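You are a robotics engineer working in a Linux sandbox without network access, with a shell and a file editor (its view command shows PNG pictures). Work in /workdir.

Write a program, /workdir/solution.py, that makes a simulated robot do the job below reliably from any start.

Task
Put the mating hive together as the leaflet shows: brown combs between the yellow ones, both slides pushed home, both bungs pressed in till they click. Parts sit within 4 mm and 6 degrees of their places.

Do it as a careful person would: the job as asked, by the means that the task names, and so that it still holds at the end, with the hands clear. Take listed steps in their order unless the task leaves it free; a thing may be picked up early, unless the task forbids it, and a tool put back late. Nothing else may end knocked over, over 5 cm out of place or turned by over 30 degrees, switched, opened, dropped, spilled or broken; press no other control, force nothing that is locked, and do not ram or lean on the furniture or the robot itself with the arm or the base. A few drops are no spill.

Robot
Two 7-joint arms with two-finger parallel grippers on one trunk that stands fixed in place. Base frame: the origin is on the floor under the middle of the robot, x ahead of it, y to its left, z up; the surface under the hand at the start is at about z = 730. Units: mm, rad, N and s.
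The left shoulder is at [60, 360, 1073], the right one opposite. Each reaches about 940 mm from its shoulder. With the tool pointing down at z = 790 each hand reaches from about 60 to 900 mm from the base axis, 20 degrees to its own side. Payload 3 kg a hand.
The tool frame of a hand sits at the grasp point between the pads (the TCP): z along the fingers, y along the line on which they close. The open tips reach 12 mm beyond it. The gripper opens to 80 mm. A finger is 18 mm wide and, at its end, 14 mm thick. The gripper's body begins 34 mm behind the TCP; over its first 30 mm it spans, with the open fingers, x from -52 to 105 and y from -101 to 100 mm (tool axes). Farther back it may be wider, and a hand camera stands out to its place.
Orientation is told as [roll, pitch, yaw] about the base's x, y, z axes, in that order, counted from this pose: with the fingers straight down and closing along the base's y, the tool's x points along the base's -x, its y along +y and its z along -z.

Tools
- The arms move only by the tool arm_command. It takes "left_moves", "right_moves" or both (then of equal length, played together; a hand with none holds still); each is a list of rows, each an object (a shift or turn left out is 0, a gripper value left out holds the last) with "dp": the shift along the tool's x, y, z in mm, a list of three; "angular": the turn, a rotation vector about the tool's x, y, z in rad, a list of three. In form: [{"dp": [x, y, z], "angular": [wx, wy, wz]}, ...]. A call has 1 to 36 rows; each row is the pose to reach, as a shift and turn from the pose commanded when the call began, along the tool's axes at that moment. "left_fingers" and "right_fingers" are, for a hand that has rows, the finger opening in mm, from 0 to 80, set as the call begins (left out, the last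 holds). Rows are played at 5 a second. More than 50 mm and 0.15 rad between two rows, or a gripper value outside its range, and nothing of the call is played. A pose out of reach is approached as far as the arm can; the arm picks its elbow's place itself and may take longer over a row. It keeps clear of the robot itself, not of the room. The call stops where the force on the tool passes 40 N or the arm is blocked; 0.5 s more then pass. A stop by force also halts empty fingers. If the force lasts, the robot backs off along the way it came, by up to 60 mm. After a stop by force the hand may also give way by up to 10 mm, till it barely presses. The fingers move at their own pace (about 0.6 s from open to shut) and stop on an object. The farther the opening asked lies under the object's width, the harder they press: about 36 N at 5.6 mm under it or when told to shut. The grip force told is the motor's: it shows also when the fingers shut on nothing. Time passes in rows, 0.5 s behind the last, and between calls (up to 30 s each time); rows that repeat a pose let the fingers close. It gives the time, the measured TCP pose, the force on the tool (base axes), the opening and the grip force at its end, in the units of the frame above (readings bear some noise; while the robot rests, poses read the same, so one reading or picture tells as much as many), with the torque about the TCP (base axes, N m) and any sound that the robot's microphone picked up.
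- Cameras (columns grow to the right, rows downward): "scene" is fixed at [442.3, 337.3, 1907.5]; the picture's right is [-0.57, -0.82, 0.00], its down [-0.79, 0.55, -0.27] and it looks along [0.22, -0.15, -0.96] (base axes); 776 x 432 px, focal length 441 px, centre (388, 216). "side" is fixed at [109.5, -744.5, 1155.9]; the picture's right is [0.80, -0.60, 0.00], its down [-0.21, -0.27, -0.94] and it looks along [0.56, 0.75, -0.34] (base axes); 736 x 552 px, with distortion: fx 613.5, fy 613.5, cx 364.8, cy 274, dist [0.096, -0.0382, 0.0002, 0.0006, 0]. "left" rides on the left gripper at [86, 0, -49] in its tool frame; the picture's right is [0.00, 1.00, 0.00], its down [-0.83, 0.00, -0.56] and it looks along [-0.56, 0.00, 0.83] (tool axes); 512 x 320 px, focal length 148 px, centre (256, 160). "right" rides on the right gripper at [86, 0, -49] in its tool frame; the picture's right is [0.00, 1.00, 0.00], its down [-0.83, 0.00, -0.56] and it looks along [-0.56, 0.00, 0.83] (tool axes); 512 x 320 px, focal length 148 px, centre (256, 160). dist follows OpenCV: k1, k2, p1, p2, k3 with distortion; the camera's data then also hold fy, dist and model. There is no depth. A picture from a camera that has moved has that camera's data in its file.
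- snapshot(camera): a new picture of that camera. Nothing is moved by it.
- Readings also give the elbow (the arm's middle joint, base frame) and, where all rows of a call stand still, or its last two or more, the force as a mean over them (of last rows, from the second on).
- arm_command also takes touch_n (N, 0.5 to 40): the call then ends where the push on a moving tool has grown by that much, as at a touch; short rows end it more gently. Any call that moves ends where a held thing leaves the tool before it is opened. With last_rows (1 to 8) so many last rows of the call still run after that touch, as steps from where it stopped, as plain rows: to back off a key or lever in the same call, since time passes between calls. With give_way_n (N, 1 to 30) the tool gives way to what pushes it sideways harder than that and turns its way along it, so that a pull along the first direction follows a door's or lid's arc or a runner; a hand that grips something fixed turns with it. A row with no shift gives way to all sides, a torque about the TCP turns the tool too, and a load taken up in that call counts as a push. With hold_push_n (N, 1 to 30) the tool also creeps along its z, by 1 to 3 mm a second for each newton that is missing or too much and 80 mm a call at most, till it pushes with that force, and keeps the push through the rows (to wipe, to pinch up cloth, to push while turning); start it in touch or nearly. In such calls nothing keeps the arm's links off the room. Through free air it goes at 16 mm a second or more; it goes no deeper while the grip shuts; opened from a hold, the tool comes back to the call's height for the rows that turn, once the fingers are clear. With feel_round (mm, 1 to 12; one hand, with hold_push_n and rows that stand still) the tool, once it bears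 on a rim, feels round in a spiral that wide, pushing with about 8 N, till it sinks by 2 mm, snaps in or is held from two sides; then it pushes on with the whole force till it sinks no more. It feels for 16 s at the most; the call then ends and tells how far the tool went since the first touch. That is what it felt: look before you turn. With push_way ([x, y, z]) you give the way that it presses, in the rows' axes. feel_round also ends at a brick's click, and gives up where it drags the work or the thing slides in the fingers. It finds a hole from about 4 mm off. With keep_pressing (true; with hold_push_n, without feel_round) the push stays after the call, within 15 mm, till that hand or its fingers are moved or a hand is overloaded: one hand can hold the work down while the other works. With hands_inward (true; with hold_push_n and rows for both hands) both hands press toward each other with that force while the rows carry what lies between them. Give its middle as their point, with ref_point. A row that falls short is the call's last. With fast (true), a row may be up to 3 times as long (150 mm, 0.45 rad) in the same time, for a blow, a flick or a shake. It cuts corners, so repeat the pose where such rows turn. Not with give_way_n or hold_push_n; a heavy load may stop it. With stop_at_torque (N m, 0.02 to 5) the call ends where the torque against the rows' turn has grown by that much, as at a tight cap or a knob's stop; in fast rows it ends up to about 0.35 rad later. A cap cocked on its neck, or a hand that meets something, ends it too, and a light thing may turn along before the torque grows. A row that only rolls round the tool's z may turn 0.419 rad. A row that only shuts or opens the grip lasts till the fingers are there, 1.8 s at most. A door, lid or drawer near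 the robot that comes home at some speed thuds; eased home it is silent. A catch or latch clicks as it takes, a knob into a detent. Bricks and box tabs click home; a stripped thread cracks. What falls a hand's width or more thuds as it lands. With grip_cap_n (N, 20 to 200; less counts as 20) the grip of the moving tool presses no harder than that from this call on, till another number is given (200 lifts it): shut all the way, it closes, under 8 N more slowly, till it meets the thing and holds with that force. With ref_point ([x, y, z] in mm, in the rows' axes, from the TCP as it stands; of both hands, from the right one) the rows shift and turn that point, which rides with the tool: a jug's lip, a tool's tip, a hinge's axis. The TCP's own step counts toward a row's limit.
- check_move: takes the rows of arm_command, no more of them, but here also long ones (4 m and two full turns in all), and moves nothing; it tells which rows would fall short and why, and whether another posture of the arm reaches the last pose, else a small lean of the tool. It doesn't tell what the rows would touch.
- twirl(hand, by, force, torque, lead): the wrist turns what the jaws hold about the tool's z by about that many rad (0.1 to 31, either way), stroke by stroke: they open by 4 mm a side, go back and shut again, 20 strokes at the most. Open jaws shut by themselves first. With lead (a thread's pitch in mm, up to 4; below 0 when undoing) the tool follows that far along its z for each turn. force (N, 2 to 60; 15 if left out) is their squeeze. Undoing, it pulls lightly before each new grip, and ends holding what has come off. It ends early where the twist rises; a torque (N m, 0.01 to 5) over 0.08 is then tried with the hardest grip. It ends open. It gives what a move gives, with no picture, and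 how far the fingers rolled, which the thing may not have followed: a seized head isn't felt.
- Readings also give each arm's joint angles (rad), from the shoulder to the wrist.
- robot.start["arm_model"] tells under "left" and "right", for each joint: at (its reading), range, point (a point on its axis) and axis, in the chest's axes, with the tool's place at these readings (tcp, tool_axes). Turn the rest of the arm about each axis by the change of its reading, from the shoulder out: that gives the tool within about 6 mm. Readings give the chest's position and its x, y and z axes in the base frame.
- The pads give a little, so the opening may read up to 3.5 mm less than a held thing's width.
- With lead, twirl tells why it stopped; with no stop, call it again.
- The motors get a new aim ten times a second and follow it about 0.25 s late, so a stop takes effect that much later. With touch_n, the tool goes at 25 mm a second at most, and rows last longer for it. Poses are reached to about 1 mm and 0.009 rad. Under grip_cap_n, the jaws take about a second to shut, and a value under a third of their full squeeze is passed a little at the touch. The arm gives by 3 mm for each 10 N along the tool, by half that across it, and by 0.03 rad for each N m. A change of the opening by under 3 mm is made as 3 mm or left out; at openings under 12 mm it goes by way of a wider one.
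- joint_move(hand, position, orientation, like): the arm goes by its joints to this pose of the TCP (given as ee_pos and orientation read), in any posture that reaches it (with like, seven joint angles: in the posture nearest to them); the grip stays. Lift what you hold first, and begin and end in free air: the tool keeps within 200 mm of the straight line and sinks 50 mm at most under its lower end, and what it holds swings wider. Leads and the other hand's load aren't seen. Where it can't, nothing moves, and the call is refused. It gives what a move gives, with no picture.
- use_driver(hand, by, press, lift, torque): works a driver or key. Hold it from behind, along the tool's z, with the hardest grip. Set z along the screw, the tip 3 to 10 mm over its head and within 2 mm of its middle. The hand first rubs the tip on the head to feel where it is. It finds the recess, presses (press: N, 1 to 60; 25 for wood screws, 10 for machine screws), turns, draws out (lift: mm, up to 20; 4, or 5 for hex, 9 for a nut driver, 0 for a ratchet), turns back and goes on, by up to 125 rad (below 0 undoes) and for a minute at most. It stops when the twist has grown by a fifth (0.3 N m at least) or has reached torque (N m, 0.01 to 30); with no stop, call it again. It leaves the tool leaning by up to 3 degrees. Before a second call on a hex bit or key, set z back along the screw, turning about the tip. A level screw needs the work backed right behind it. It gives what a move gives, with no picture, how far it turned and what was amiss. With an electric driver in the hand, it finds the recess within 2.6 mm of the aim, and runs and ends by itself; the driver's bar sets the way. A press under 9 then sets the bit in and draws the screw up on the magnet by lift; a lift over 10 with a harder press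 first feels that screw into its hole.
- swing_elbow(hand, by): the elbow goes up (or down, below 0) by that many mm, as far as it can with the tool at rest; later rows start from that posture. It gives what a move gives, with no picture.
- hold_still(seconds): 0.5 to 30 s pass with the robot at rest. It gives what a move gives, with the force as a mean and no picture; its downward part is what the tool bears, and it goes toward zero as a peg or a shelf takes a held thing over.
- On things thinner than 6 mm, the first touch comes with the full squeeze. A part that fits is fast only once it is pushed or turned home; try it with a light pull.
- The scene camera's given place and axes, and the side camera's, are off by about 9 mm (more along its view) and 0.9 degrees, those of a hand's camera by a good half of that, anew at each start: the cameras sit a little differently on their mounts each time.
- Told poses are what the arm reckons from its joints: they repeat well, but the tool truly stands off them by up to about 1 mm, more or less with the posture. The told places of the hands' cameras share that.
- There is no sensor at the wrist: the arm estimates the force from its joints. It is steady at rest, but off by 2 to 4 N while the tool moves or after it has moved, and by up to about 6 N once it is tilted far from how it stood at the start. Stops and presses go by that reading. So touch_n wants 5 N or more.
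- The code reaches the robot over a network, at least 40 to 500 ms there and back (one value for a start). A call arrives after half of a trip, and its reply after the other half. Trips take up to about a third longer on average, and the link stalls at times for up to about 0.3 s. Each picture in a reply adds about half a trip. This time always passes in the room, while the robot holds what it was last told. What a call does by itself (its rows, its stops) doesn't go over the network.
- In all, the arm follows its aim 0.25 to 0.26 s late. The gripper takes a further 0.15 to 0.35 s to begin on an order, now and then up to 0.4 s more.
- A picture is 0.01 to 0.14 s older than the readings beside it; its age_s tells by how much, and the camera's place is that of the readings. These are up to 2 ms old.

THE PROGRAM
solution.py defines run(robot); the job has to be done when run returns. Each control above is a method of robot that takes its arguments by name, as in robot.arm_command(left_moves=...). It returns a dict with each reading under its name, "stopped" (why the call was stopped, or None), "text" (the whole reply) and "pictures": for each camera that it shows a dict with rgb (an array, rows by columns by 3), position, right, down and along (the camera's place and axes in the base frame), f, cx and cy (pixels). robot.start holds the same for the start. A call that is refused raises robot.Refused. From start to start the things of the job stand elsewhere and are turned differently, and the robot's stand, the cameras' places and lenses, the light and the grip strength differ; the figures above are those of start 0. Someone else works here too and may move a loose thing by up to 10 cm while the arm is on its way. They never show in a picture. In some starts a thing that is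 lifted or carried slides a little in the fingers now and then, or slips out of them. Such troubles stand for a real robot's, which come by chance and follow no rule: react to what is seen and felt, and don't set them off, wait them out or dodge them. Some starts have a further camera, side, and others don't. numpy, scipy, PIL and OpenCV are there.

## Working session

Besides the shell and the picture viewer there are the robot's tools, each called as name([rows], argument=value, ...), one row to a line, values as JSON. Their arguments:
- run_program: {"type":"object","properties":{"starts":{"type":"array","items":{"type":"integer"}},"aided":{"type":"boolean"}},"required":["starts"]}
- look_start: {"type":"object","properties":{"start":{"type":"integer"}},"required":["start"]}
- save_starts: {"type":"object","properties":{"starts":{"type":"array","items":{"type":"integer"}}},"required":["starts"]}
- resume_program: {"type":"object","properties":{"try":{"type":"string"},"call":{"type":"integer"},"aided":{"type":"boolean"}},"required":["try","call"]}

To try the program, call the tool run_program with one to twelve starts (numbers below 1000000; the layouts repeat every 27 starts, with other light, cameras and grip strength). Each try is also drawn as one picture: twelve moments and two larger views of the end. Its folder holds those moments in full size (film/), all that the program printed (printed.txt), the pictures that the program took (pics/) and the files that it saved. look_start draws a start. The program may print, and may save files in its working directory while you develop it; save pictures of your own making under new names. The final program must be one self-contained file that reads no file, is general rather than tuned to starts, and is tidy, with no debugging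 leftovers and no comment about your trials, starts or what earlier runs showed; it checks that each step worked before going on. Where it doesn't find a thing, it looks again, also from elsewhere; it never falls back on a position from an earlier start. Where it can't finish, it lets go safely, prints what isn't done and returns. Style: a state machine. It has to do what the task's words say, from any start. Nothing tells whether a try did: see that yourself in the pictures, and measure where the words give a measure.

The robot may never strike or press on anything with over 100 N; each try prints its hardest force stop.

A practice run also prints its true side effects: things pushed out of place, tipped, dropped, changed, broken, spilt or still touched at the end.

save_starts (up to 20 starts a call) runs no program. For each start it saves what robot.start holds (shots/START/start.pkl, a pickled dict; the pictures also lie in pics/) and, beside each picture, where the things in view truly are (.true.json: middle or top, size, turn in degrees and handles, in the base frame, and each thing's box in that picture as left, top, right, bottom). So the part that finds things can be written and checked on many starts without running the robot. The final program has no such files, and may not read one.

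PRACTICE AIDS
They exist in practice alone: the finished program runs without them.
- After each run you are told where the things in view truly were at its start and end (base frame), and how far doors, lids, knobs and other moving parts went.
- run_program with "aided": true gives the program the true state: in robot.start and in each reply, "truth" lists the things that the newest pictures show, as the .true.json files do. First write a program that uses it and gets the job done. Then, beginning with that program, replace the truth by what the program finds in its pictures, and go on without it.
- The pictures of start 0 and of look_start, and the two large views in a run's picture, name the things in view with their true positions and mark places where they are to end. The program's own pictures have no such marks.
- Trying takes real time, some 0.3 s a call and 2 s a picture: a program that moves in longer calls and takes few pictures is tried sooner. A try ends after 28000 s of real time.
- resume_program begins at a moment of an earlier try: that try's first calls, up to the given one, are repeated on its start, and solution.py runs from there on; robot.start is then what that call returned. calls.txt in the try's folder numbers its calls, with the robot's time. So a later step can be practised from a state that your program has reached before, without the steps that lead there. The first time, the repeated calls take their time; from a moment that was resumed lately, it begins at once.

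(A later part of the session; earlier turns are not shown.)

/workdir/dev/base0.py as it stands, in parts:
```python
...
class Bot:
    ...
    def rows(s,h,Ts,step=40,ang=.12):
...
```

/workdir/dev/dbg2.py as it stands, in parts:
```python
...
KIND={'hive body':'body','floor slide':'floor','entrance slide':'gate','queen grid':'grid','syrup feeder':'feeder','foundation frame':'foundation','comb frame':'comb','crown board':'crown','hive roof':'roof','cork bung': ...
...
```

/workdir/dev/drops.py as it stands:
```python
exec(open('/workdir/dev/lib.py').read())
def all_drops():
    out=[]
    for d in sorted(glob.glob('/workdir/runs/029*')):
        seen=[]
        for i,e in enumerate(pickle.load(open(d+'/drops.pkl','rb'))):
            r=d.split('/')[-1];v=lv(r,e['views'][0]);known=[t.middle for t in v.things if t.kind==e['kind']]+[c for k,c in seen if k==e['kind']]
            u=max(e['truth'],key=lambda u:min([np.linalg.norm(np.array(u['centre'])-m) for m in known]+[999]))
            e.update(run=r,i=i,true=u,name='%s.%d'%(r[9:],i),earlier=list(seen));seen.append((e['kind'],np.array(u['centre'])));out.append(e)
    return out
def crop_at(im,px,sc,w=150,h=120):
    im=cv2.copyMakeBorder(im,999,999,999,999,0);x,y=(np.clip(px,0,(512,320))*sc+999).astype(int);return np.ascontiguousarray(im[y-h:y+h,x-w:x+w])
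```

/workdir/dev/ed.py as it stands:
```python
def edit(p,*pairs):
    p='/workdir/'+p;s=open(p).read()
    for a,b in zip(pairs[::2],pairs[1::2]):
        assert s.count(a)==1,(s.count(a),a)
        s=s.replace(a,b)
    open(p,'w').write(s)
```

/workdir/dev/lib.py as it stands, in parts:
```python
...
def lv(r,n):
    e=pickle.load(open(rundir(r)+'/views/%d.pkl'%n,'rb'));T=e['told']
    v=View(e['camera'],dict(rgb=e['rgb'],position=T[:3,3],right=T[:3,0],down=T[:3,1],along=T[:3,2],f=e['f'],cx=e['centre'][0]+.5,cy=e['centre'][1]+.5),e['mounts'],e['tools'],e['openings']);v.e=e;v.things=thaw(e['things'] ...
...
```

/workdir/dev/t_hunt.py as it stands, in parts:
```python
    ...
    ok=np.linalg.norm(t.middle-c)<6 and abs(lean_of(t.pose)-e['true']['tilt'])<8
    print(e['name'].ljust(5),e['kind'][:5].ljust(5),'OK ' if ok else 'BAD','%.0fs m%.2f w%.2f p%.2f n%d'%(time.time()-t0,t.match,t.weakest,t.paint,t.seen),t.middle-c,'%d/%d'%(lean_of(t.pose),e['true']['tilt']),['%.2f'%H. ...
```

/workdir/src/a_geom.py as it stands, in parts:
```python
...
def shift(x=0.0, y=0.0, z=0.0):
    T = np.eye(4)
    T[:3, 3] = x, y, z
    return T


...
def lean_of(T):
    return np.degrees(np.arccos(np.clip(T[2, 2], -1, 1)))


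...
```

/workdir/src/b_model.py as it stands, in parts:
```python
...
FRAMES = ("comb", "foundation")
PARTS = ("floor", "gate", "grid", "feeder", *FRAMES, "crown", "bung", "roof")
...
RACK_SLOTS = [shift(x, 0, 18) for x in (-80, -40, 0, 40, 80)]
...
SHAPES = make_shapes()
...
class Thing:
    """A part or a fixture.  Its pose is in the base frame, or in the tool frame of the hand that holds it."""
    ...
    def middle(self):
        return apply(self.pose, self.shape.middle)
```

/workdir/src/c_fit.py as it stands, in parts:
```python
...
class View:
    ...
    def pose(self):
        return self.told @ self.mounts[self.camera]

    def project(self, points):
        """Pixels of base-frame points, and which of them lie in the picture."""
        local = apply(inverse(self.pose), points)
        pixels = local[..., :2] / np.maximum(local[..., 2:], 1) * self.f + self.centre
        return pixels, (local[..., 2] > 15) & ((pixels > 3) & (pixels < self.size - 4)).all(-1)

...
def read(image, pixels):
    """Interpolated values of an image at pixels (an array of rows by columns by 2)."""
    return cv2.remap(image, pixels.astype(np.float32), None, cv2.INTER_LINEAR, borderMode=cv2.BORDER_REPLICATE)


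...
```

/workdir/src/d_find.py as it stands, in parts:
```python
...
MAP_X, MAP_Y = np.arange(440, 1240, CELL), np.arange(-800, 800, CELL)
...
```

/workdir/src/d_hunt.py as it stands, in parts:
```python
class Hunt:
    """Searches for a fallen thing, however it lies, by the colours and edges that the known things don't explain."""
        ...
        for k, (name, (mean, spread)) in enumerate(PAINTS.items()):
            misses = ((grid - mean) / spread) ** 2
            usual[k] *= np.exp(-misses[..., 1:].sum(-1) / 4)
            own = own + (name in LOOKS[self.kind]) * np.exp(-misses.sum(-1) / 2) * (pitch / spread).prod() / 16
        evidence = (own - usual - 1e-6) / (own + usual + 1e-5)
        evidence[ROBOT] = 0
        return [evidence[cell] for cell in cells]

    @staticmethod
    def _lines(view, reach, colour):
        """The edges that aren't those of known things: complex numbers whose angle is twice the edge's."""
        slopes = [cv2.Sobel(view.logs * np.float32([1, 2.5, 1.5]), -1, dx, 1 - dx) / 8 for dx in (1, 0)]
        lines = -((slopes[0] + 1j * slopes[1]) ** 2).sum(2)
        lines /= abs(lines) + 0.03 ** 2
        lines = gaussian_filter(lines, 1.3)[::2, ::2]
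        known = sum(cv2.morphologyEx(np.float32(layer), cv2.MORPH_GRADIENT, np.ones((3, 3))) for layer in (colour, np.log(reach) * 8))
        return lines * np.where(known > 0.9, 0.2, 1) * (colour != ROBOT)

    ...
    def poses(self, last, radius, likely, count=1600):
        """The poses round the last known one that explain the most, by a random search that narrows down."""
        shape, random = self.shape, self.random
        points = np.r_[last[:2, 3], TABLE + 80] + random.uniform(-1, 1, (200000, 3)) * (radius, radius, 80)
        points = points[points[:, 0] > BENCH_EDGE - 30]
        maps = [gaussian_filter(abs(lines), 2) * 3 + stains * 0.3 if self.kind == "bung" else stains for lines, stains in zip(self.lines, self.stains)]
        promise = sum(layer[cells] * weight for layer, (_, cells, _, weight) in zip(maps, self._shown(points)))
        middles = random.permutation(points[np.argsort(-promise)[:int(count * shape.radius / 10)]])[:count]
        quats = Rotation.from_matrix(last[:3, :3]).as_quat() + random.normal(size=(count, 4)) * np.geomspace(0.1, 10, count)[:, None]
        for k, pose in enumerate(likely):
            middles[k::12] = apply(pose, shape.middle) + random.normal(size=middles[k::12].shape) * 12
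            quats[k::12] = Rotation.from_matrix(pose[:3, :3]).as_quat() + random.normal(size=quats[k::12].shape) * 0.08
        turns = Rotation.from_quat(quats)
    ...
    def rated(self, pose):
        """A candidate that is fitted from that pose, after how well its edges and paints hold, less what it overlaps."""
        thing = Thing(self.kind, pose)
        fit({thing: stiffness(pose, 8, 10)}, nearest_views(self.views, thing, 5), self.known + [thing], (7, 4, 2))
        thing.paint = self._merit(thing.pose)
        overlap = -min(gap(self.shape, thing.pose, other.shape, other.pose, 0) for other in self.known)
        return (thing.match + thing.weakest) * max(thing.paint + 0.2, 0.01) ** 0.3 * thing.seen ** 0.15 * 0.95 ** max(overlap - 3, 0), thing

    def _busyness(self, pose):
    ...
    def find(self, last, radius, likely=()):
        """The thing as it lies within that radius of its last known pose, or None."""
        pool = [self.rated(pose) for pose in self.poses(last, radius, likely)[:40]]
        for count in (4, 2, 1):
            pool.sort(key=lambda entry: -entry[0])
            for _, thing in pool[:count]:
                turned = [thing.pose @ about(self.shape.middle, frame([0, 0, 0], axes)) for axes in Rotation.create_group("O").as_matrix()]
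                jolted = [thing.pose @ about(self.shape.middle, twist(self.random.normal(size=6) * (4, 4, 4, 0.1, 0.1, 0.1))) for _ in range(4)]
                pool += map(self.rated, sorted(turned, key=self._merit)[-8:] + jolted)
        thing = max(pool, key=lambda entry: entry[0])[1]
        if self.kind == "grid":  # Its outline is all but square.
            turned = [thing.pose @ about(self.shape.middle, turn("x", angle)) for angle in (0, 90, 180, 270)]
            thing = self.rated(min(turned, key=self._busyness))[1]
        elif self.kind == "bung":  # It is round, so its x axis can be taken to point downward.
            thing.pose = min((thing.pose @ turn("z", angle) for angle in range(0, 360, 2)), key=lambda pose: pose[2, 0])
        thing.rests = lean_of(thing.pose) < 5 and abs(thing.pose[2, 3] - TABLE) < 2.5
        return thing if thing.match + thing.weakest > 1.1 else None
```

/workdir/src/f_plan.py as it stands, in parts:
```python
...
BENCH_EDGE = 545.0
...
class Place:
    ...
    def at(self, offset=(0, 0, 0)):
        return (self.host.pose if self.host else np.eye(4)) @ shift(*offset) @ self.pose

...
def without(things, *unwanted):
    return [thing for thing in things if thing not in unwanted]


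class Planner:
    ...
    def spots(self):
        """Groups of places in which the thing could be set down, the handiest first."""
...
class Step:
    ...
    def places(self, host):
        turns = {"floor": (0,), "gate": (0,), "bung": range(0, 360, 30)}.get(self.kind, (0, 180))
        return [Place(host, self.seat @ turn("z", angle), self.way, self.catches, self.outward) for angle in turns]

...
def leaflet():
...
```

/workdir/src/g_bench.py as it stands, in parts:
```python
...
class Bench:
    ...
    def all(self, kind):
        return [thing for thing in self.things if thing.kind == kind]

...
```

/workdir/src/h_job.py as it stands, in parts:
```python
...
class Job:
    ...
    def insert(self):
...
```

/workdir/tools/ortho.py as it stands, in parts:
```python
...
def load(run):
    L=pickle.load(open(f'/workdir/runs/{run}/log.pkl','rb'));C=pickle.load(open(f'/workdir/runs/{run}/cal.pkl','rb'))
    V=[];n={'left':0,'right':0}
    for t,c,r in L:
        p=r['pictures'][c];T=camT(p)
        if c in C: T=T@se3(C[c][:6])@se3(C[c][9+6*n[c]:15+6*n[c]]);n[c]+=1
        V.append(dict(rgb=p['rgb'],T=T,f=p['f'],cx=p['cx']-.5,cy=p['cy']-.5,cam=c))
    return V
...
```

```bash
cd /workdir && dev/lg 030_start19 375 45; echo ....; dev/lg 030_start19 465 30
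```

```text
CHOOSE [yellow frame by the entrance] #375 841s cpu173
PLAN [yellow frame by the entrance] #375 841s cpu173
   plan foundation left (703.2 175.6 747.2 y-87.5 l0.3) -> (731.7 112.8 758.9 y-90.0 l0.1) grip [  0.   0. 100.] tilt 10
APPROACH [yellow frame by the entrance] #375 841s cpu173
     #376 857s l 9r {fingers: 28.0} [702.9, 175.5, 916.9] F[-1.1, 2.4, -0.1] op27.7  
   see v[377, 378] foundation m0.74 w0.55 n90 g0.9 d[-0.6 -0.2  0.2] 0.9deg err[ 0.5 -0.7 -0.5] yaw-87/-87 tilt0
GRIP [yellow frame by the entrance] #378 857s cpu173
     #379 859s l 6r  [701.9, 175.2, 875.4] F[0.4, 2.1, 0.1] op27.7  
   see v[380] foundation m0.58 w0.49 n88 g0.8 d[ 0.2 -0.2 -0.1] 0.7deg err[ 0.7 -0.9 -0.6] yaw-87/-87 tilt0
     #381 863s l 13r {touch_n: 9} [702.9, 175.9, 847.9] F[1.0, 3.6, 1.9] op27.4  
     #382 865s l 4r {fingers: 0.0} [701.8, 175.1, 847.1] F[-0.4, 1.9, 1.4] op15.1  
CARRY [yellow frame by the entrance] #382 865s cpu173
     #383 867s l 8r  [702.0, 175.0, 868.2] F[-0.2, 2.4, -1.0] op15.1  
     #384 870s l 10r  [730.3, 112.6, 966.0] F[-1.4, 2.7, -0.1] op15.1  
INSERT [yellow frame by the entrance] #384 870s cpu173
   see v[385, 386] foundation(held) m0.63 w0.54 n124 g0.6 d[-1.4  0.2  0.7] 0.9deg err[-0.6 -0.6 -1.2] yaw-89/-90 tilt1
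   see v[385, 386] body m0.71 w0.54 n739 g1.1 d[-0.4 -0.6  0.1] 0.1deg err[ 0.2 -0.6  0.5] yaw-90/-90 tilt0
     #387 874s l 22r {touch_n: 9} [731.9, 112.6, 920.8] F[0.6, 2.5, -0.2] op15.1 [stopped in row 14 (left hand): TOUCH] 
yellow frame by the entrance: the left arm stopped: stopped in row 14 (left hand): the force on the tool changed by as much as was asked; the commanded pose now lies on the rows line, as far along as 
RECOVER [yellow frame by the entrance] #387 874s cpu173
   TRUE [(foundation, [731.0, -28.0, 805.0], -90.0, 0), (foundation, [732.0, 113.0, 868.0], -90.0, 1)]
     #389 875s l 4r {fingers: 0.0} [731.8, 112.6, 920.8] F[0.4, 2.5, -0.6] op15.1  
CARRY [yellow frame by the entrance] #389 875s cpu173
     #390 877s l 8r  [731.7, 112.4, 943.0] F[0.4, 2.3, -2.6] op15.1  
     #391 881s l 13r  [702.2, 175.4, 857.4] F[-0.3, 1.9, 0.4] op15.1  
INSERT [yellow frame by the entrance] #391 881s cpu173
   see v[392, 393] foundation(held) m0.61 w0.50 n96 g0.6 d[ 0.5 -0.5 -0.6] 0.7deg err[ 0.8 -0.4 -0.3] yaw-87/-88 tilt1
     #394 882s l 3r {touch_n: 10} [702.0, 175.5, 853.1] F[-0.6, 1.8, -0.1] op15.1  
     #395 885s l 10r {touch_n: 7} [701.2, 175.7, 846.9] F[0.0, 2.4, 2.7] op15.1  
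RELEASE [yellow frame by the entrance] #395 885s cpu173
     #396 887s l 4r {fingers: 28.0} [701.8, 176.7, 845.7] F[1.0, 4.3, 0.9] op27.7  
     #397 889s l 6r  [701.6, 176.2, 891.1] F[0.3, 1.6, -0.8] op28.1  
CHECK [yellow frame by the entrance] #397 889s cpu174
   see v[398, 399] foundation m0.36 w0.32 n90 g0.9 d[  0.3  -0.1 -17.4] 0.5deg err[  1.  -1. -18.] yaw-87/-88 tilt0
yellow frame by the entrance: the foundation isnt where it was
RECOVER [yellow frame by the entrance] #399 889s cpu174
   TRUE [(foundation, [731.0, -28.0, 805.0], -90.0, 0), (foundation, [702.0, 176.0, 794.0], -88.0, 0)]
     #401 892s l 8r  [701.8, 176.1, 960.4] F[1.2, 2.5, -0.3] op28.1  
SEARCH [yellow frame by the entrance] #401 892s cpu174
   miss floor out 0.0 aside 0.0 deg 0.0 True
   miss gate out -0.0 aside 0.0 deg 0.0 True
   miss grid out -0.0 aside 0.0 deg 0.0 True
   miss comb out -0.0 aside 0.0 deg 0.0 True
   miss comb out -0.0 aside 0.0 deg 0.0 True
   miss comb out -0.0 aside 0.0 deg 0.0 True
....
GRIP [bung 1] #465 1010s cpu194
     #466 1012s r 6r  [590.3, -317.7, 789.9] F[0.1, -0.5, 1.3] op56.2  
   see v[467] bung m0.23 w0.28 n31 g0.9 d[ 0. -0.  0.] 0.0deg err[-49.6 -37.    0.2] yaw0/3 tilt0
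bung 1: the bung isnt where it was
RECOVER [bung 1] #467 1012s cpu194
   TRUE [(bung, [639.0, -279.0, 741.0], 3.0, 0), (bung, [725.0, -470.0, 741.0], 7.0, 0)]
     #469 1015s r 9r  [590.6, -318.9, 866.5] F[-0.1, -0.4, 0.7] op56.2  
SEARCH [bung 1] #469 1015s cpu194
   miss floor out 0.0 aside 0.0 deg 0.0 True
   miss gate out -0.0 aside 0.0 deg 0.0 True
   miss grid out -0.0 aside 0.0 deg 0.0 True
   miss comb out -0.0 aside 0.0 deg 0.0 True
   miss comb out -0.0 aside 0.0 deg 0.0 True
   miss comb out -0.0 aside 0.0 deg 0.0 True
   miss foundation out -0.0 aside 0.0 deg 0.0 True
   miss foundation out -0.0 aside 0.0 deg 0.0 True
   miss crown out 1.7 aside 0.8 deg 0.7 True
   found bung (637.8 -277.8 730.0 y0.1 l0.0) m0.60 w0.52 err[-1.2  1.2  0.2] yaw0/3 tilt0
CHOOSE [bung 1] #471 1015s cpu194
PLAN [bung 1] #471 1015s cpu194
   plan bung right (637.8 -277.8 730.0 y0.1 l0.0) -> (731.7 -72.1 855.8 y29.7 l0.7) grip [ 0.  0. 25.] tilt 15
APPROACH [bung 1] #471 1015s cpu194
     #473 1025s r 35r {fingers: 56.0} [638.3, -279.6, 831.5] F[0.1, -0.3, 0.3] op56.2  
   see v[474, 475] bung m0.63 w0.54 n32 g1.1 d[ 0.5 -0.  -0. ] 0.0deg err[-0.7  1.2  0.2] yaw0/3 tilt0
GRIP [bung 1] #475 1025s cpu194
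     #476 1027s r 6r  [638.8, -279.2, 790.0] F[-0.1, 0.9, 1.3] op56.2  
   see v[477] bung m0.70 w0.52 n33 g0.8 d[ 0.4 -0.1 -0. ] 0.0deg err[-0.4  1.1  0.2] yaw0/3 tilt0
     #478 1030s r 15r {touch_n: 9} [640.6, -280.5, 768.7] F[-1.7, -0.5, 4.0] op56.2 [stopped in row 11 (right hand): TOUCH] 
bung 1: the fingers didnt get hold of the part
RECOVER [bung 1] #478 1030s cpu194
```

```bash
cd /workdir && cat > dev/hist.py <<'EOF'
import sys,glob,pickle
d=glob.glob('/workdir/runs/%s*'%sys.argv[1])[0];last=None
for n in sorted(int(f.split('/')[-1][:-4]) for f in glob.glob(d+'/views/*.pkl')):
    e=pickle.load(open(d+'/views/%d.pkl'%n,'rb'));L=[(u['centre'],u['yaw'],u['tilt']) for u in e['truth'] if u['name'].startswith(sys.argv[2])]
    if L and (last is None or any(all(max(abs(a-b) for a,b in zip(u[0],v[0]))>3 for v in last) for u in L)): print(n,L);last=L
EOF
python dev/hist.py 030_start19 entrance; dev/lg 030_start19 231 40
```

```text
4 [([650.0, -161.0, 772.0], -87.0, 3)]
65 [([668.0, -89.0, 739.0], -69.0, 67)]
73 [([663.0, -96.0, 735.0], -74.0, 68)]
90 [([571.0, 112.0, 779.0], -60.0, 12)]
96 [([586.0, 85.0, 743.0], 120.0, 90)]
109 [([822.0, 165.0, 850.0], -89.0, 0)]
113 [([820.0, 155.0, 841.0], -89.0, 1)]
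116 [([820.0, 154.0, 831.0], -89.0, 1)]
122 [([820.0, 154.0, 785.0], -89.0, 0)]
136 [([731.0, 159.0, 785.0], -90.0, 0)]
385 [([747.0, 121.0, 864.0], 90.0, 125)]
388 [([709.0, 110.0, 785.0], 86.0, 180)]
CHOOSE [brown comb 2] #231 542s cpu127
PLAN [brown comb 2] #231 542s cpu127
   plan comb left (709.1 113.5 817.8 y91.6 l34.5) -> (731.1 42.5 759.0 y89.8 l0.0) grip [ 0.  0. 93.] tilt 28
APPROACH [brown comb 2] #231 542s cpu127
     #232 564s l 36r {fingers: 28.0} [761.5, 111.3, 964.2] F[0.3, 2.0, 0.5] op27.7  
     #233 565s l 1r {fingers: 28.0} [761.4, 111.4, 964.4] F[0.1, 1.7, 0.5] op27.7  
   see v[234, 235] comb m0.74 w0.62 n110 g0.9 d[-3.9 -0.2  1.6] 2.5deg err[-2.7 -0.5  0.3] yaw91/-88 tilt34
PLAN [brown comb 2] #235 565s cpu128
   plan comb left (703.6 113.2 820.6 y91.3 l37.0) -> (731.1 42.5 759.0 y89.8 l0.0) grip [ 0.  0. 93.] tilt 28
APPROACH [brown comb 2] #235 565s cpu128
     #236 573s l 34r {fingers: 28.0} [759.9, 112.4, 964.7] F[-0.6, 1.6, 0.1] op27.7  
   see v[237, 238] comb m0.77 w0.67 n119 g1.1 d[ 2.2 -0.9 -0.3] 1.9deg err[-0.5 -1.5  0. ] yaw92/-88 tilt34
GRIP [brown comb 2] #238 573s cpu128
     #239 575s l 6r  [760.4, 112.3, 922.8] F[-0.4, 0.7, -0.4] op27.7  
   see v[240] comb m0.76 w0.54 n90 g0.7 d[ 0.6 -2.   0.1] 2.7deg err[ 0.1 -3.4  0.1] yaw93/-88 tilt34
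     #241 579s l 13r {touch_n: 9} [760.5, 112.2, 895.0] F[0.3, 0.6, 0.3] op27.7  
     #242 580s l 4r {fingers: 0.0} [760.6, 112.4, 895.3] F[-0.1, 0.4, 0.1] op15.5  
CARRY [brown comb 2] #242 580s cpu128
     #243 583s l 8r  [760.5, 112.5, 917.9] F[0.3, 0.5, -1.6] op15.5  
     #244 586s l 13r  [731.1, 42.3, 959.3] F[-0.8, 2.6, -1.3] op15.5  
INSERT [brown comb 2] #244 586s cpu128
   see v[245, 246] comb(held) m0.72 w0.63 n100 g0.8 d[-0.3 -0.3  0.8] 0.2deg err[ 0.4 -2.2 -1.2] yaw89/-90 tilt3
   see v[245, 246] body m0.73 w0.65 n513 g1.3 d[1.  0.2 0. ] 0.1deg err[ 1.  -0.1  0.5] yaw-90/-90 tilt0
     #247 592s l 22r {touch_n: 9} [731.4, 42.1, 870.3] F[0.2, 1.7, -0.4] op15.5  
     #248 593s l 2r {touch_n: 9} [731.4, 42.2, 870.4] F[0.1, 1.6, -0.4] op15.5  
   see v[249, 250] comb(held) m0.71 w0.54 n71 g0.6 d[0. 0. 0.] 0.0deg err[-0.  -1.7 -1.1] yaw89/-90 tilt3
   see v[249, 250] body m0.67 w0.53 n677 g0.6 d[ 0.2 -0.2 -0.1] 0.1deg err[ 1.2 -0.3  0.3] yaw-90/-90 tilt0
     #251 598s l 14r {touch_n: 8} [732.2, 42.4, 854.1] F[-1.0, 1.2, -1.5] op15.5  
   see v[252, 253] comb(held) m0.75 w0.55 n64 g0.6 d[0. 0. 0.] 0.0deg err[ 0.8 -1.5 -1.4] yaw89/-90 tilt3
   see v[252, 253] body m0.63 w0.44 n535 g0.6 d[-0.  -0.6  0.2] 0.1deg err[ 1.1 -0.9  0.5] yaw-90/-90 tilt0
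     #254 602s l 6r {touch_n: 7} [731.4, 41.9, 851.5] F[-0.1, 1.4, 2.0] op15.1  
RELEASE [brown comb 2] #254 602s cpu131
     #255 603s l 4r {fingers: 20.0} [731.3, 41.6, 850.8] F[-1.1, 1.7, -0.9] op20.2  
     #256 605s l 7r  [727.6, 41.6, 901.7] F[-0.5, 2.1, -1.4] op20.2  
CHECK [brown comb 2] #256 605s cpu131
   see v[257, 258] body m0.71 w0.64 n702 g0.9 d[ 0.1  0.5 -0.1] 0.0deg err[ 1.3 -0.4  0.4] yaw-90/-90 tilt0
   see v[257, 258] comb m0.78 w0.64 n115 g0.9 d[ 0.7 -0.5 -0.2] 0.5deg err[ 2.  -0.2 -0.3] yaw89/-90 tilt0
   miss comb out -0.2 aside 0.5 deg 0.5 True
   miss comb out -0.2 aside 0.5 deg 0.5 True
CHOOSE [brown comb 2] #258 605s cpu131
```

```bash
cd /workdir && cat > dev/cases2.py <<'EOF'
# search episodes of drop runs: views, truth and what was known
exec(open('/workdir/dev/drops.py').read())
import re
def episodes(pattern):
    out=[]
    for d in sorted(glob.glob('/workdir/runs/%s*'%pattern)):
        r=d.split('/')[-1];L=open(d+'/log.txt').read().splitlines();have=sorted(int(f.split('/')[-1][:-4]) for f in glob.glob(d+'/views/*.pkl'))
        for i,l in enumerate(L):
            if l.startswith('DROP') or 'held thing left' in l and not l.startswith(' '):
                m=next((re.match(r'SEARCH \[(.*)\] #(\d+)',x) for x in L[i:] if x.startswith('SEARCH')),None)
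                if not m: continue
                n=int(m[2]);vs=[k for k in have if k>n][:8];v=lv(r,vs[0]);kind=next(s.kind for s in leaflet() if s.name==m[1])
                def air(t): return -min([np.linalg.norm(t.middle-u['centre']) for u in v.e['truth'] if KIND.get(u['name'])==kind]+[999])
                C=[t for t in v.things if t.kind==kind];lost=max(C,key=lambda t:t.middle[2]*(not t.host));known=without(v.things,lost)
                T=[u for k in vs[:4] for u in lv(r,k).e['truth'] if KIND.get(u['name'])==kind]
                if not T: continue
                u=max(T[::-1],key=lambda u:min([np.linalg.norm(np.array(u['centre'])-t.middle) for t in known if t.kind==kind]+[999]))
                out.append(dict(run=r,name='%s.%s.%d'%(r[1:3],r[9:],n),kind=kind,views=vs[:4],close=vs[4:],was=lost.pose,known=known,true=u))
    return out
if __name__=='__main__':
    E=[e for e in episodes(sys.argv[1]) if e['kind']==sys.argv[2]];rows=[]
    for e in E:
        print(e['name'],e['true']['centre'],e['true']['tilt'],e['views'],e['close'])
        V=[lv(e['run'],k) for k in e['views']+e['close']];sc=3
        rows.append(np.hstack([crop_at(gam(cv2.resize(np.clip(v.rgb,0,255).astype('u1')[:,:,::-1],None,fx=sc,fy=sc,interpolation=cv2.INTER_CUBIC)),v.project(np.array(e['true']['centre'],float))[0],sc,90,80) for v in V]))
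    cv2.imwrite('/workdir/v/a.png',np.vstack(rows))
EOF
python dev/cases2.py 030 bung
```

```text
30.16.516 [639.0, -271.0, 747.0] 93 [518, 520, 522, 524] [528, 530, 532, 534]
30.19.528 [684.0, -220.0, 773.0] 91 [531, 534, 537, 539] [543, 545, 547, 549]
30.4.503 [753.0, -255.0, 741.0] 180 [505, 507, 509, 511] [514, 516, 518, 520]
30.8.897 [692.0, -503.0, 741.0] 0 [900, 903, 905, 907] [910, 912, 914, 916]
30.8.930 [686.0, -453.0, 741.0] 0 [932, 934, 936, 938] [941, 943, 945, 947]
30.8.994 [664.0, -457.0, 741.0] 0 [996, 998, 1000, 1002] [1005, 1007, 1009, 1011]
```

View /workdir/v/a.png

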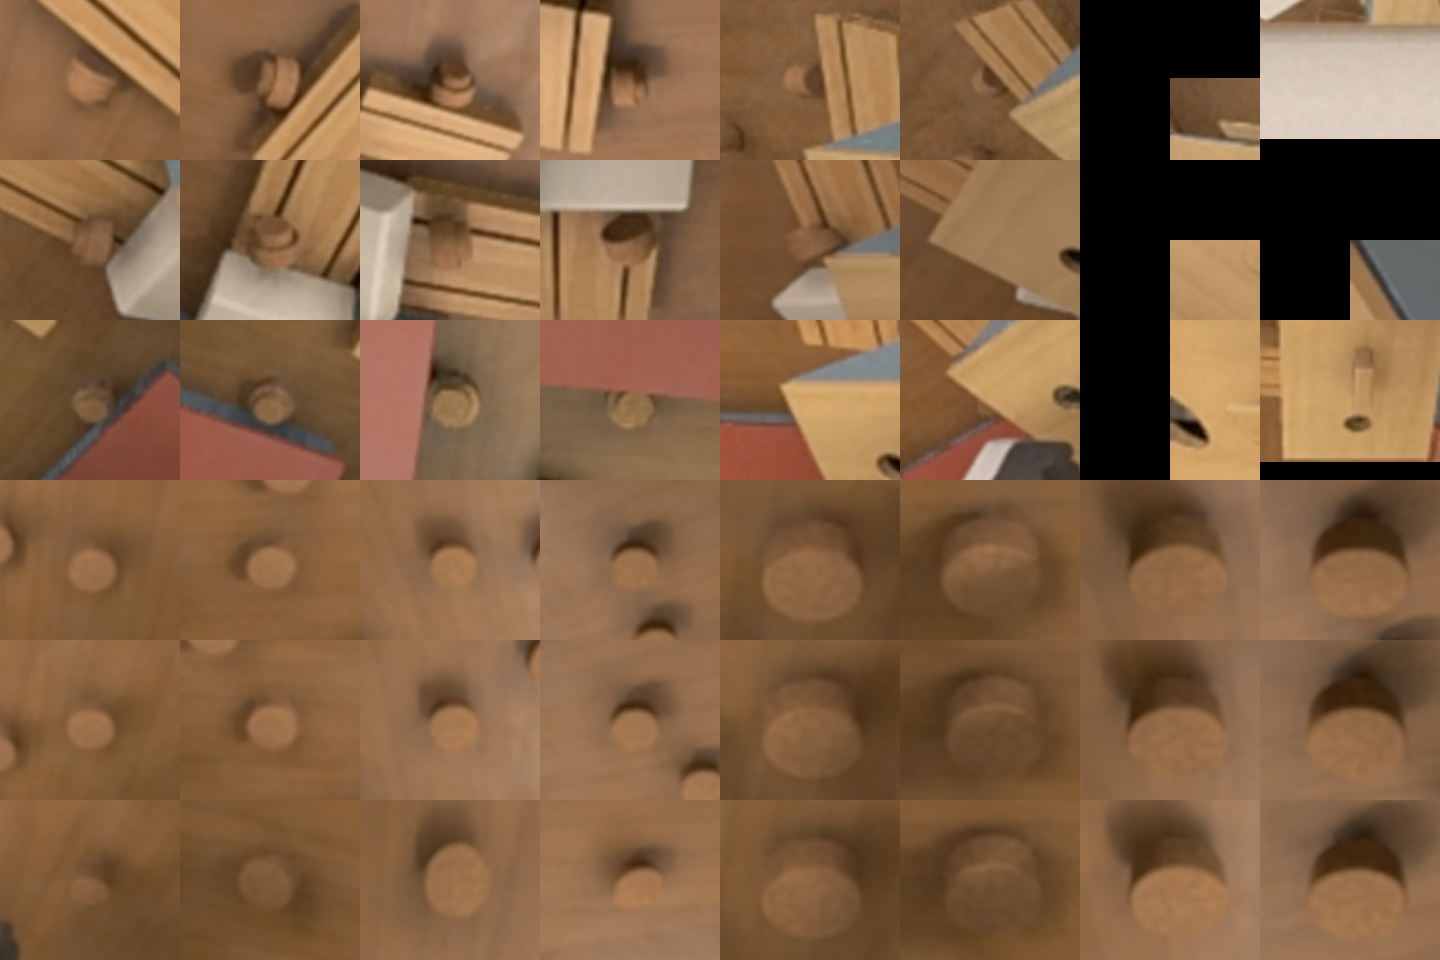

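```bash
cd /workdir && cat > dev/t_bung.py <<'EOF'
__name__='x'
exec(open('/workdir/dev/cases2.py').read())
np.set_printoptions(precision=0,suppress=True,linewidth=200)
def cases(kinds):
    good=pickle.load(open('/workdir/dev/good.pkl','rb'));A=all_drops();out=[]
    for e in A:
        if e['kind'] in kinds and e['true']['centre'][2]>700:
            known=lv(e['run'],e['views'][0]).things+[Thing(o['kind'],good[o['name']] if o['name'] in good else shift(*o['true']['centre'])@shift(*-SHAPES[o['kind']].middle)) for o in A if o['run']==e['run'] and o['i']<e['i']]
            out.append(dict(e,known=known,close=[]))
    return out+[e for e in episodes('03') if e['kind'] in kinds and e['true']['centre'][2]>700]
def likely_for(e):
    step=[s for s in leaflet() if s.kind==e['kind']];host=next(u for u in e['known'] if u.kind==step[0].host)
    return [s.places(host)[0].at() for s in step if all(np.linalg.norm((s.places(host)[0].at()-u.pose)[:3,3])>8 for u in e['known'] if u.kind==e['kind'])][:1]
if sys.argv[0].endswith('t_bung.py'):
  for n,e in enumerate(cases(['bung'])):
    if n%2!=int(sys.argv[1]):continue
    V=[lv(e['run'],k) for k in e['views']][-4:];H=Hunt('bung',V,e['known']);c=np.array(e['true']['centre'])
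    pool=[H.rated(p) for p in H.poses(e['was'],200,likely_for(e))[:40]];pool.sort(key=lambda x:-x[1].paint);spots=[]
    for r,t in pool:
        if all(np.linalg.norm(t.middle-u.middle)>20 for _,u in spots):spots.append((r,t))
    print(e['name'],e['true']['tilt'],' | '.join('%s r%.2f m%.2f w%.2f p%.2f l%d'%('TRUE' if np.linalg.norm(t.middle-c)<12 else t.middle,r,t.match,t.weakest,t.paint,lean_of(t.pose)) for r,t in spots[:3]),flush=True)
EOF
cat > dev/par <<'EOF'
#!/bin/bash
cd /workdir; export OMP_NUM_THREADS=1; s=$1; shift; (python $s 0 "$@" >/tmp/h0 2>&1 & python $s 1 "$@" >/tmp/h1 2>&1; wait); cat /tmp/h0 /tmp/h1
EOF
chmod +x dev/par; dev/par dev/t_bung.py
```

```text
20.7 93 [ 683. -198.  790.] r1.70 m0.50 w0.38 p0.77 l105 | [818. -16. 835.] r1.92 m0.56 w0.47 p0.75 l145 | TRUE r1.98 m0.65 w0.56 p0.71 l18
24.4 0 TRUE r2.21 m0.58 w0.52 p0.87 l176 | [ 637. -237.  771.] r1.30 m0.40 w0.27 p0.75 l92 | [ 649. -283.  771.] r1.34 m0.42 w0.28 p0.73 l81
4.6 0 [ 707. -184.  770.] r2.35 m0.64 w0.47 p1.04 l98 | [ 712. -178.  744.] r2.33 m0.65 w0.51 p0.94 l96 | [ 633. -143.  793.] r1.31 m0.39 w0.23 p0.94 l72
8.6 180 TRUE r1.71 m0.49 w0.40 p0.91 l174 | [ 637. -257.  791.] r1.23 m0.38 w0.28 p0.89 l80 | [ 625. -265.  769.] r1.17 m0.44 w0.29 p0.70 l81
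30.16.516 93 [ 635. -239.  761.] r1.08 m0.49 w0.30 p0.65 l123 | [ 630. -252.  780.] r1.26 m0.39 w0.33 p0.60 l57 | [ 631. -232.  783.] r1.23 m0.43 w0.28 p0.52 l60
30.4.503 180 [ 644. -203.  773.] r1.25 m0.41 w0.29 p0.65 l111 | [ 630. -186.  771.] r1.20 m0.39 w0.30 p0.58 l71 | [ 633. -153.  784.] r0.95 m0.34 w0.22 p0.55 l64
30.8.930 0 TRUE r1.93 m0.54 w0.49 p0.80 l169 | [ 635. -326.  766.] r1.00 m0.37 w0.22 p0.80 l120 | [ 671. -326.  768.] r0.86 m0.35 w0.21 p0.76 l124
20.8 44 [565. 255. 754.] r1.49 m0.45 w0.41 p0.49 l94 | [668. 312. 855.] r1.31 m0.41 w0.31 p0.48 l82 | [817. 271. 805.] r1.20 m0.41 w0.32 p0.45 l53
24.5 0 TRUE r2.36 m0.60 w0.56 p0.92 l175 | [690. 270. 757.] r1.25 m0.42 w0.34 p0.62 l97 | [691. 229. 752.] r1.29 m0.47 w0.32 p0.53 l98
4.7 0 TRUE r2.41 m0.62 w0.56 p1.09 l167 | [ 638. -136.  794.] r1.19 m0.37 w0.22 p0.86 l84 | [ 615. -134.  793.] r1.12 m0.40 w0.18 p0.75 l81
8.7 93 TRUE r1.82 m0.59 w0.47 p0.47 l93 | [ 827. -446.  844.] r0.75 m0.30 w0.16 p0.44 l145 | [ 615. -550.  889.] r0.72 m0.21 w0.20 p0.37 l126
30.19.528 91 [ 650. -183.  781.] r1.23 m0.37 w0.30 p0.72 l111 | [ 635. -233.  765.] r1.24 m0.48 w0.38 p0.60 l104 | [ 654. -165.  767.] r1.26 m0.48 w0.36 p0.56 l82
30.8.897 0 TRUE r2.02 m0.55 w0.49 p0.89 l175 | [ 678. -332.  770.] r0.98 m0.33 w0.21 p0.64 l49 | [ 657. -329.  764.] r0.82 m0.33 w0.21 p0.61 l131
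30.8.994 0 [ 656. -304.  771.] r1.06 m0.39 w0.19 p0.68 l85 | [ 662. -277.  773.] r0.98 m0.35 w0.20 p0.67 l113 | [ 641. -275.  770.] r0.79 m0.32 w0.19 p0.66 l111
```

```bash
cd /workdir && cat > /tmp/e.py <<'EOF'
import sys;sys.path.insert(0,'/workdir/dev')
from ed import edit
edit('src/d_hunt.py','''    @staticmethod
    def _lines(view, reach, colour):''','''    def _lines(self, view, reach, colour):''',
'''        return lines * np.where''','''        if self.kind == "bung":  # It has no long straight edges.
            lines *= 1.5 * np.clip(1.05 - abs(gaussian_filter(lines, 4)) / (gaussian_filter(abs(lines), 4) + 1e-3), 0, 0.67)
        return lines * np.where''')
EOF
python /tmp/e.py; dev/par dev/t_bung.py
```

```text
20.7 93 TRUE r1.96 m0.64 w0.56 p0.69 l21 | [754.   9. 867.] r1.39 m0.47 w0.41 p0.38 l51 | [ 644. -130.  749.] r1.35 m0.45 w0.40 p0.35 l76
24.4 0 TRUE r2.32 m0.61 w0.54 p0.86 l177 | [ 523. -186.  794.] r1.16 m0.38 w0.35 p0.26 l92 | [ 522. -163.  768.] r1.03 m0.34 w0.33 p0.22 l92
4.6 0 TRUE r2.23 m0.66 w0.52 p0.84 l2 | [ 763. -193.  813.] r1.76 m0.57 w0.46 p0.46 l113 | [ 777. -244.  770.] r1.11 m0.49 w0.43 p0.43 l64
8.6 180 TRUE r1.67 m0.48 w0.38 p0.89 l174 | [ 760. -183.  877.] r1.15 m0.45 w0.31 p0.22 l49 | [ 838. -152.  862.] r0.87 m0.46 w0.40 p0.15 l30
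30.16.516 93 TRUE r1.74 m0.63 w0.53 p0.29 l92 | [ 577. -103.  743.] r0.93 m0.37 w0.30 p0.16 l52 | [ 682. -253.  760.] r0.86 m0.46 w0.34 p0.14 l124
30.4.503 180 TRUE r2.09 m0.68 w0.61 p0.49 l178 | [ 675. -156.  750.] r0.86 m0.56 w0.46 p0.09 l75 | [ 502. -196.  819.] r1.01 m0.38 w0.36 p0.08 l155
30.8.930 0 TRUE r1.99 m0.54 w0.51 p0.85 l172 | [ 590. -627.  871.] r0.84 m0.35 w0.26 p0.17 l36 | [ 696. -325.  758.] r0.80 m0.42 w0.34 p0.16 l127
20.8 44 [579. 243. 766.] r1.07 m0.38 w0.36 p0.20 l102 | [877. 299. 889.] r1.41 m0.55 w0.45 p0.20 l46 | [921. 261. 847.] r1.55 m0.66 w0.51 p0.18 l91
24.5 0 TRUE r2.33 m0.62 w0.55 p0.88 l178 | [621.  33. 742.] r1.04 m0.39 w0.34 p0.43 l46 | [706. 166. 748.] r0.68 m0.29 w0.20 p0.18 l81
4.7 0 TRUE r2.38 m0.62 w0.54 p1.07 l167 | [660. -63. 771.] r1.15 m0.37 w0.36 p0.30 l145 | [ 701. -178.  771.] r1.70 m0.62 w0.45 p0.29 l97
8.7 93 TRUE r1.46 m0.45 w0.43 p0.40 l173 | [ 597. -256.  770.] r1.45 m0.55 w0.48 p0.25 l79 | [ 500. -417.  831.] r1.02 m0.38 w0.31 p0.21 l130
30.19.528 91 TRUE r1.78 m0.60 w0.53 p0.36 l23 | [ 698. -217.  788.] r1.37 m0.47 w0.41 p0.30 l113 | [ 683. -183.  766.] r0.97 m0.52 w0.38 p0.29 l109
30.8.897 0 TRUE r2.06 m0.55 w0.50 p0.91 l177 | [ 624. -506.  736.] r0.88 m0.43 w0.41 p0.20 l23 | [ 531. -692.  808.] r0.88 m0.34 w0.32 p0.13 l83
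30.8.994 0 TRUE r1.67 m0.49 w0.45 p0.61 l171 | [ 695. -324.  750.] r1.14 m0.56 w0.52 p0.20 l59 | [ 698. -253.  749.] r1.02 m0.59 w0.46 p0.16 l67
```

```bash
cd /workdir && cat > /tmp/e.py <<'EOF'
import sys;sys.path.insert(0,'/workdir/dev')
from ed import edit
edit('src/d_hunt.py','''        return (thing.match + thing.weakest) * max(thing.paint + 0.2, 0.01) ** 0.3 * thing.seen ** 0.15 * 0.95 ** max(overlap - 3, 0), thing
''','''        newness = max(thing.paint + 0.2, 0.01) ** (1.0 if self.kind == "bung" else 0.3)
        return (thing.match + thing.weakest) * newness * thing.seen ** 0.15 * 0.95 ** max(overlap - 3, 0), thing
''','points[:, 0] > BENCH_EDGE - 30','points[:, 0] > MAP_X[0] + 30',
'''        return thing if thing.match + thing.weakest > 1.1 else None''','''        return thing''',
'''        """The thing as it lies within that radius of its last known pose, or None."""''','''        """The best candidate within that radius of the last known pose."""''')
EOF
python /tmp/e.py; cat > dev/t_all.py <<'EOF'
exec(open('/workdir/dev/t_bung.py').read())
kinds=sys.argv[2].split(',') if len(sys.argv)>2 else PARTS
A=all_drops();E=cases(kinds)+[dict(e,known=lv(e['run'],e['views'][0]).things) for e in A if e['true']['centre'][2]<700 and e['kind'] in kinds]
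for n,e in enumerate(E):
    if n%2!=int(sys.argv[1]):continue
    V=[lv(e['run'],k) for k in e['views']][-4:];H=Hunt(e['kind'],V,e['known']);c=np.array(e['true']['centre']);likely=likely_for(e)
    if e['kind'] in FRAMES:
        rack=next(t for t in e['known'] if t.kind=='rack');likely+=[rack.pose@s for s in RACK_SLOTS if all(np.linalg.norm((rack.pose@s-t.pose)[:3,3])>10 for t in e['known'] if t.kind in FRAMES)][:2]
    t=H.find(e['was'],200,likely);ok=np.linalg.norm(t.middle-c)<6 and abs(lean_of(t.pose)-e['true']['tilt'])<8
    print(e['kind'][:5].ljust(5),e['name'].ljust(10),'OK ' if ok else 'BAD','m%.2f w%.2f p%.2f n%d'%(t.match,t.weakest,t.paint,t.seen),t.middle-c,'%d/%d'%(lean_of(t.pose),e['true']['tilt']),flush=True)
EOF
time dev/par dev/t_all.py | sort
```

```text
bung  20.7       OK  m0.76 w0.63 p0.61 n79 [-1. -0.  0.] 92/93
bung  20.8       BAD m0.61 w0.52 p0.23 n70 [  85. -153.   98.] 66/44
bung  24.4       BAD m0.62 w0.55 p0.86 n103 [ 1. -1.  8.] 177/0
bung  24.5       BAD m0.62 w0.56 p0.90 n90 [-1.  0.  6.] 175/0
bung  30.16.516  OK  m0.66 w0.58 p0.30 n65 [-1.  1. -1.] 91/93
bung  30.19.528  BAD m0.63 w0.58 p0.35 n59 [ 2.  2. -4.] 24/91
bung  30.4.503   OK  m0.69 w0.61 p0.48 n60 [-0.  0.  0.] 176/180
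bung  30.8.897   BAD m0.55 w0.52 p0.89 n67 [-0. -1.  7.] 177/0
bung  30.8.930   BAD m0.56 w0.51 p0.82 n73 [-1. -0.  7.] 178/0
bung  30.8.994   BAD m0.56 w0.50 p0.58 n71 [-2. -1.  6.] 178/0
bung  4.6        OK  m0.66 w0.55 p0.85 n68 [-0. -0. -0.] 2/0
bung  4.7        BAD m0.66 w0.58 p1.07 n74 [ 0. -0.  8.] 176/0
bung  8.6        OK  m0.51 w0.45 p0.86 n70 [ 0. -0. -0.] 174/180
bung  8.7        OK  m0.61 w0.50 p0.42 n75 [-1. -1. -1.] 93/93
comb  16.3       OK  m0.71 w0.69 p1.19 n336 [ 1. -1. -1.] 34/35
comb  16.4       BAD m0.68 w0.63 p0.98 n298 [807. 189. 755.] 34/82
comb  16.5       OK  m0.69 w0.59 p1.18 n268 [ 1. -0. -1.] 90/90
comb  19.3       OK  m0.71 w0.69 p1.35 n386 [ 0.  1. -1.] 0/0
comb  19.4       BAD m0.55 w0.42 p0.53 n256 [-10.  16.  17.] 155/19
comb  19.5       OK  m0.66 w0.60 p1.27 n484 [ 0.  0. -1.] 100/100
comb  20.2       OK  m0.74 w0.70 p1.20 n299 [-1. -1. -0.] 81/82
comb  20.3       OK  m0.74 w0.71 p1.03 n305 [-1.  1. -1.] 81/81
comb  20.4       OK  m0.67 w0.61 p0.98 n260 [ 0.  1. -1.] 96/97
comb  24.2       OK  m0.63 w0.55 p1.07 n310 [-1.  1. -0.] 2/1
comb  24.3       OK  m0.62 w0.58 p1.09 n364 [-0. -0. -1.] 39/40
comb  30.16.252  OK  m0.72 w0.67 p1.23 n315 [ 1. -1. -2.] 34/35
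comb  30.16.357  OK  m0.72 w0.69 p1.14 n297 [ 0. -1. -2.] 41/42
comb  30.19.223  OK  m0.69 w0.62 p1.17 n293 [ 1. -0. -1.] 34/34
comb  30.19.295  OK  m0.70 w0.65 p0.90 n233 [ 0. -0. -0.] 16/16
comb  30.4.281   OK  m0.71 w0.66 p0.90 n255 [-1. -0. -0.] 0/0
comb  30.4.352   OK  m0.62 w0.55 p0.69 n251 [-0. -1. -1.] 92/94
comb  30.8.291   OK  m0.72 w0.62 p0.81 n237 [-2.  0. -0.] 0/0
comb  30.8.314   BAD m0.76 w0.68 p0.84 n235 [-3. -5.  0.] 8/0
comb  30.8.416   BAD m0.56 w0.49 p0.45 n212 [  87. -252.   84.] 89/90
comb  30.8.480   BAD m0.54 w0.51 p0.43 n233 [  99. -250.   76.] 95/90
comb  4.3        OK  m0.74 w0.67 p1.05 n331 [ 0.  1. -1.] 6/8
comb  4.4        OK  m0.64 w0.61 p1.18 n408 [-1.  0. -1.] 81/82
comb  4.5        OK  m0.72 w0.67 p1.02 n354 [-1.  0. -1.] 0/0
comb  8.3        OK  m0.71 w0.63 p1.44 n302 [-0.  0. -1.] 82/83
comb  8.4        OK  m0.68 w0.65 p1.20 n442 [-1.  0. -1.] 40/41
comb  8.5        OK  m0.70 w0.63 p1.18 n269 [-0.  1. -2.] 90/89
feede 16.2       BAD m0.53 w0.48 p0.24 n505 [297.   7. 782.] 171/89
feede 19.2       BAD m0.67 w0.64 p0.93 n721 [1. 3. 1.] 175/89
feede 30.16.206  OK  m0.72 w0.68 p0.93 n515 [-1. -1. -1.] 89/89
feede 30.19.177  OK  m0.76 w0.74 p1.40 n578 [-0.  1. -0.] 87/89
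feede 30.4.234   OK  m0.77 w0.74 p1.40 n553 [-1.  0.  1.] 0/0
feede 30.8.244   OK  m0.71 w0.68 p1.44 n612 [-1. -1.  2.] 0/0
feede 4.2        BAD m0.72 w0.69 p1.70 n1095 [-1.  1.  1.] 179/0
feede 8.2        OK  m0.70 w0.65 p1.92 n718 [-1. -0.  0.] 0/0
found 16.6       OK  m0.77 w0.69 p1.29 n265 [-1. -0.  0.] 97/97
found 16.7       BAD m0.79 w0.66 p1.33 n182 [488.  87. 598.] 96/71
found 19.6       OK  m0.72 w0.69 p1.20 n315 [ 0.  1. -1.] 36/36
found 20.5       OK  m0.71 w0.66 p1.26 n395 [3. 3. 0.] 1/3
found 20.6       BAD m0.63 w0.58 p1.24 n355 [ 20. -60. -56.] 99/0
found 30.16.426  OK  m0.72 w0.67 p1.02 n290 [ 0. -1. -0.] 38/38
found 30.19.366  OK  m0.70 w0.65 p0.75 n229 [ 1. -0. -1.] 0/0
found 30.4.430   OK  m0.70 w0.58 p0.98 n246 [ 0. -1. -1.] 0/0
found 30.8.613   OK  m0.79 w0.72 p0.86 n201 [-0.  3.  0.] 2/0
gate  16.0       OK  m0.77 w0.69 p2.13 n236 [-0.  0. -2.] 90/91
gate  19.0       BAD m0.68 w0.57 p0.65 n115 [181. 116.  10.] 79/90
gate  20.0       OK  m0.78 w0.72 p2.14 n281 [-1. -1. -0.] 90/90
gate  24.0       OK  m0.78 w0.70 p1.93 n264 [ 1. -1. -0.] 62/64
gate  30.16.70   OK  m0.78 w0.70 p1.65 n179 [-0.  0. -2.] 66/68
gate  30.19.69   OK  m0.77 w0.70 p1.78 n204 [ 0.  2. -3.] 65/68
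gate  30.4.90    OK  m0.78 w0.71 p1.83 n199 [-0. -0. -2.] 67/68
gate  30.8.134   OK  m0.76 w0.69 p1.86 n197 [ 0. -1. -1.] 95/96
gate  4.0        BAD m0.70 w0.49 p0.87 n146 [211. 110.  26.] 79/68
gate  8.0        OK  m0.75 w0.68 p2.08 n258 [-0.  0.  0.] 72/72
grid  16.1       BAD m0.55 w0.50 p1.21 n313 [ 18.  19. -53.] 26/41
grid  19.1       BAD m0.84 w0.50 p0.03 n30 [418.  54.  65.] 14/122
grid  20.1       OK  m0.67 w0.56 p1.40 n350 [ 0.  0. -2.] 45/46
grid  24.1       BAD m0.71 w0.61 p0.30 n90 [ 3. -3. -6.] 89/90
grid  4.1        OK  m0.70 w0.57 p1.36 n263 [-0.  1. -0.] 90/90
grid  8.1        OK  m0.69 w0.61 p1.89 n330 [-1. -0. -1.] 45/46
real	7m33.785s
user	14m38.340s
sys	0m0.598s
```

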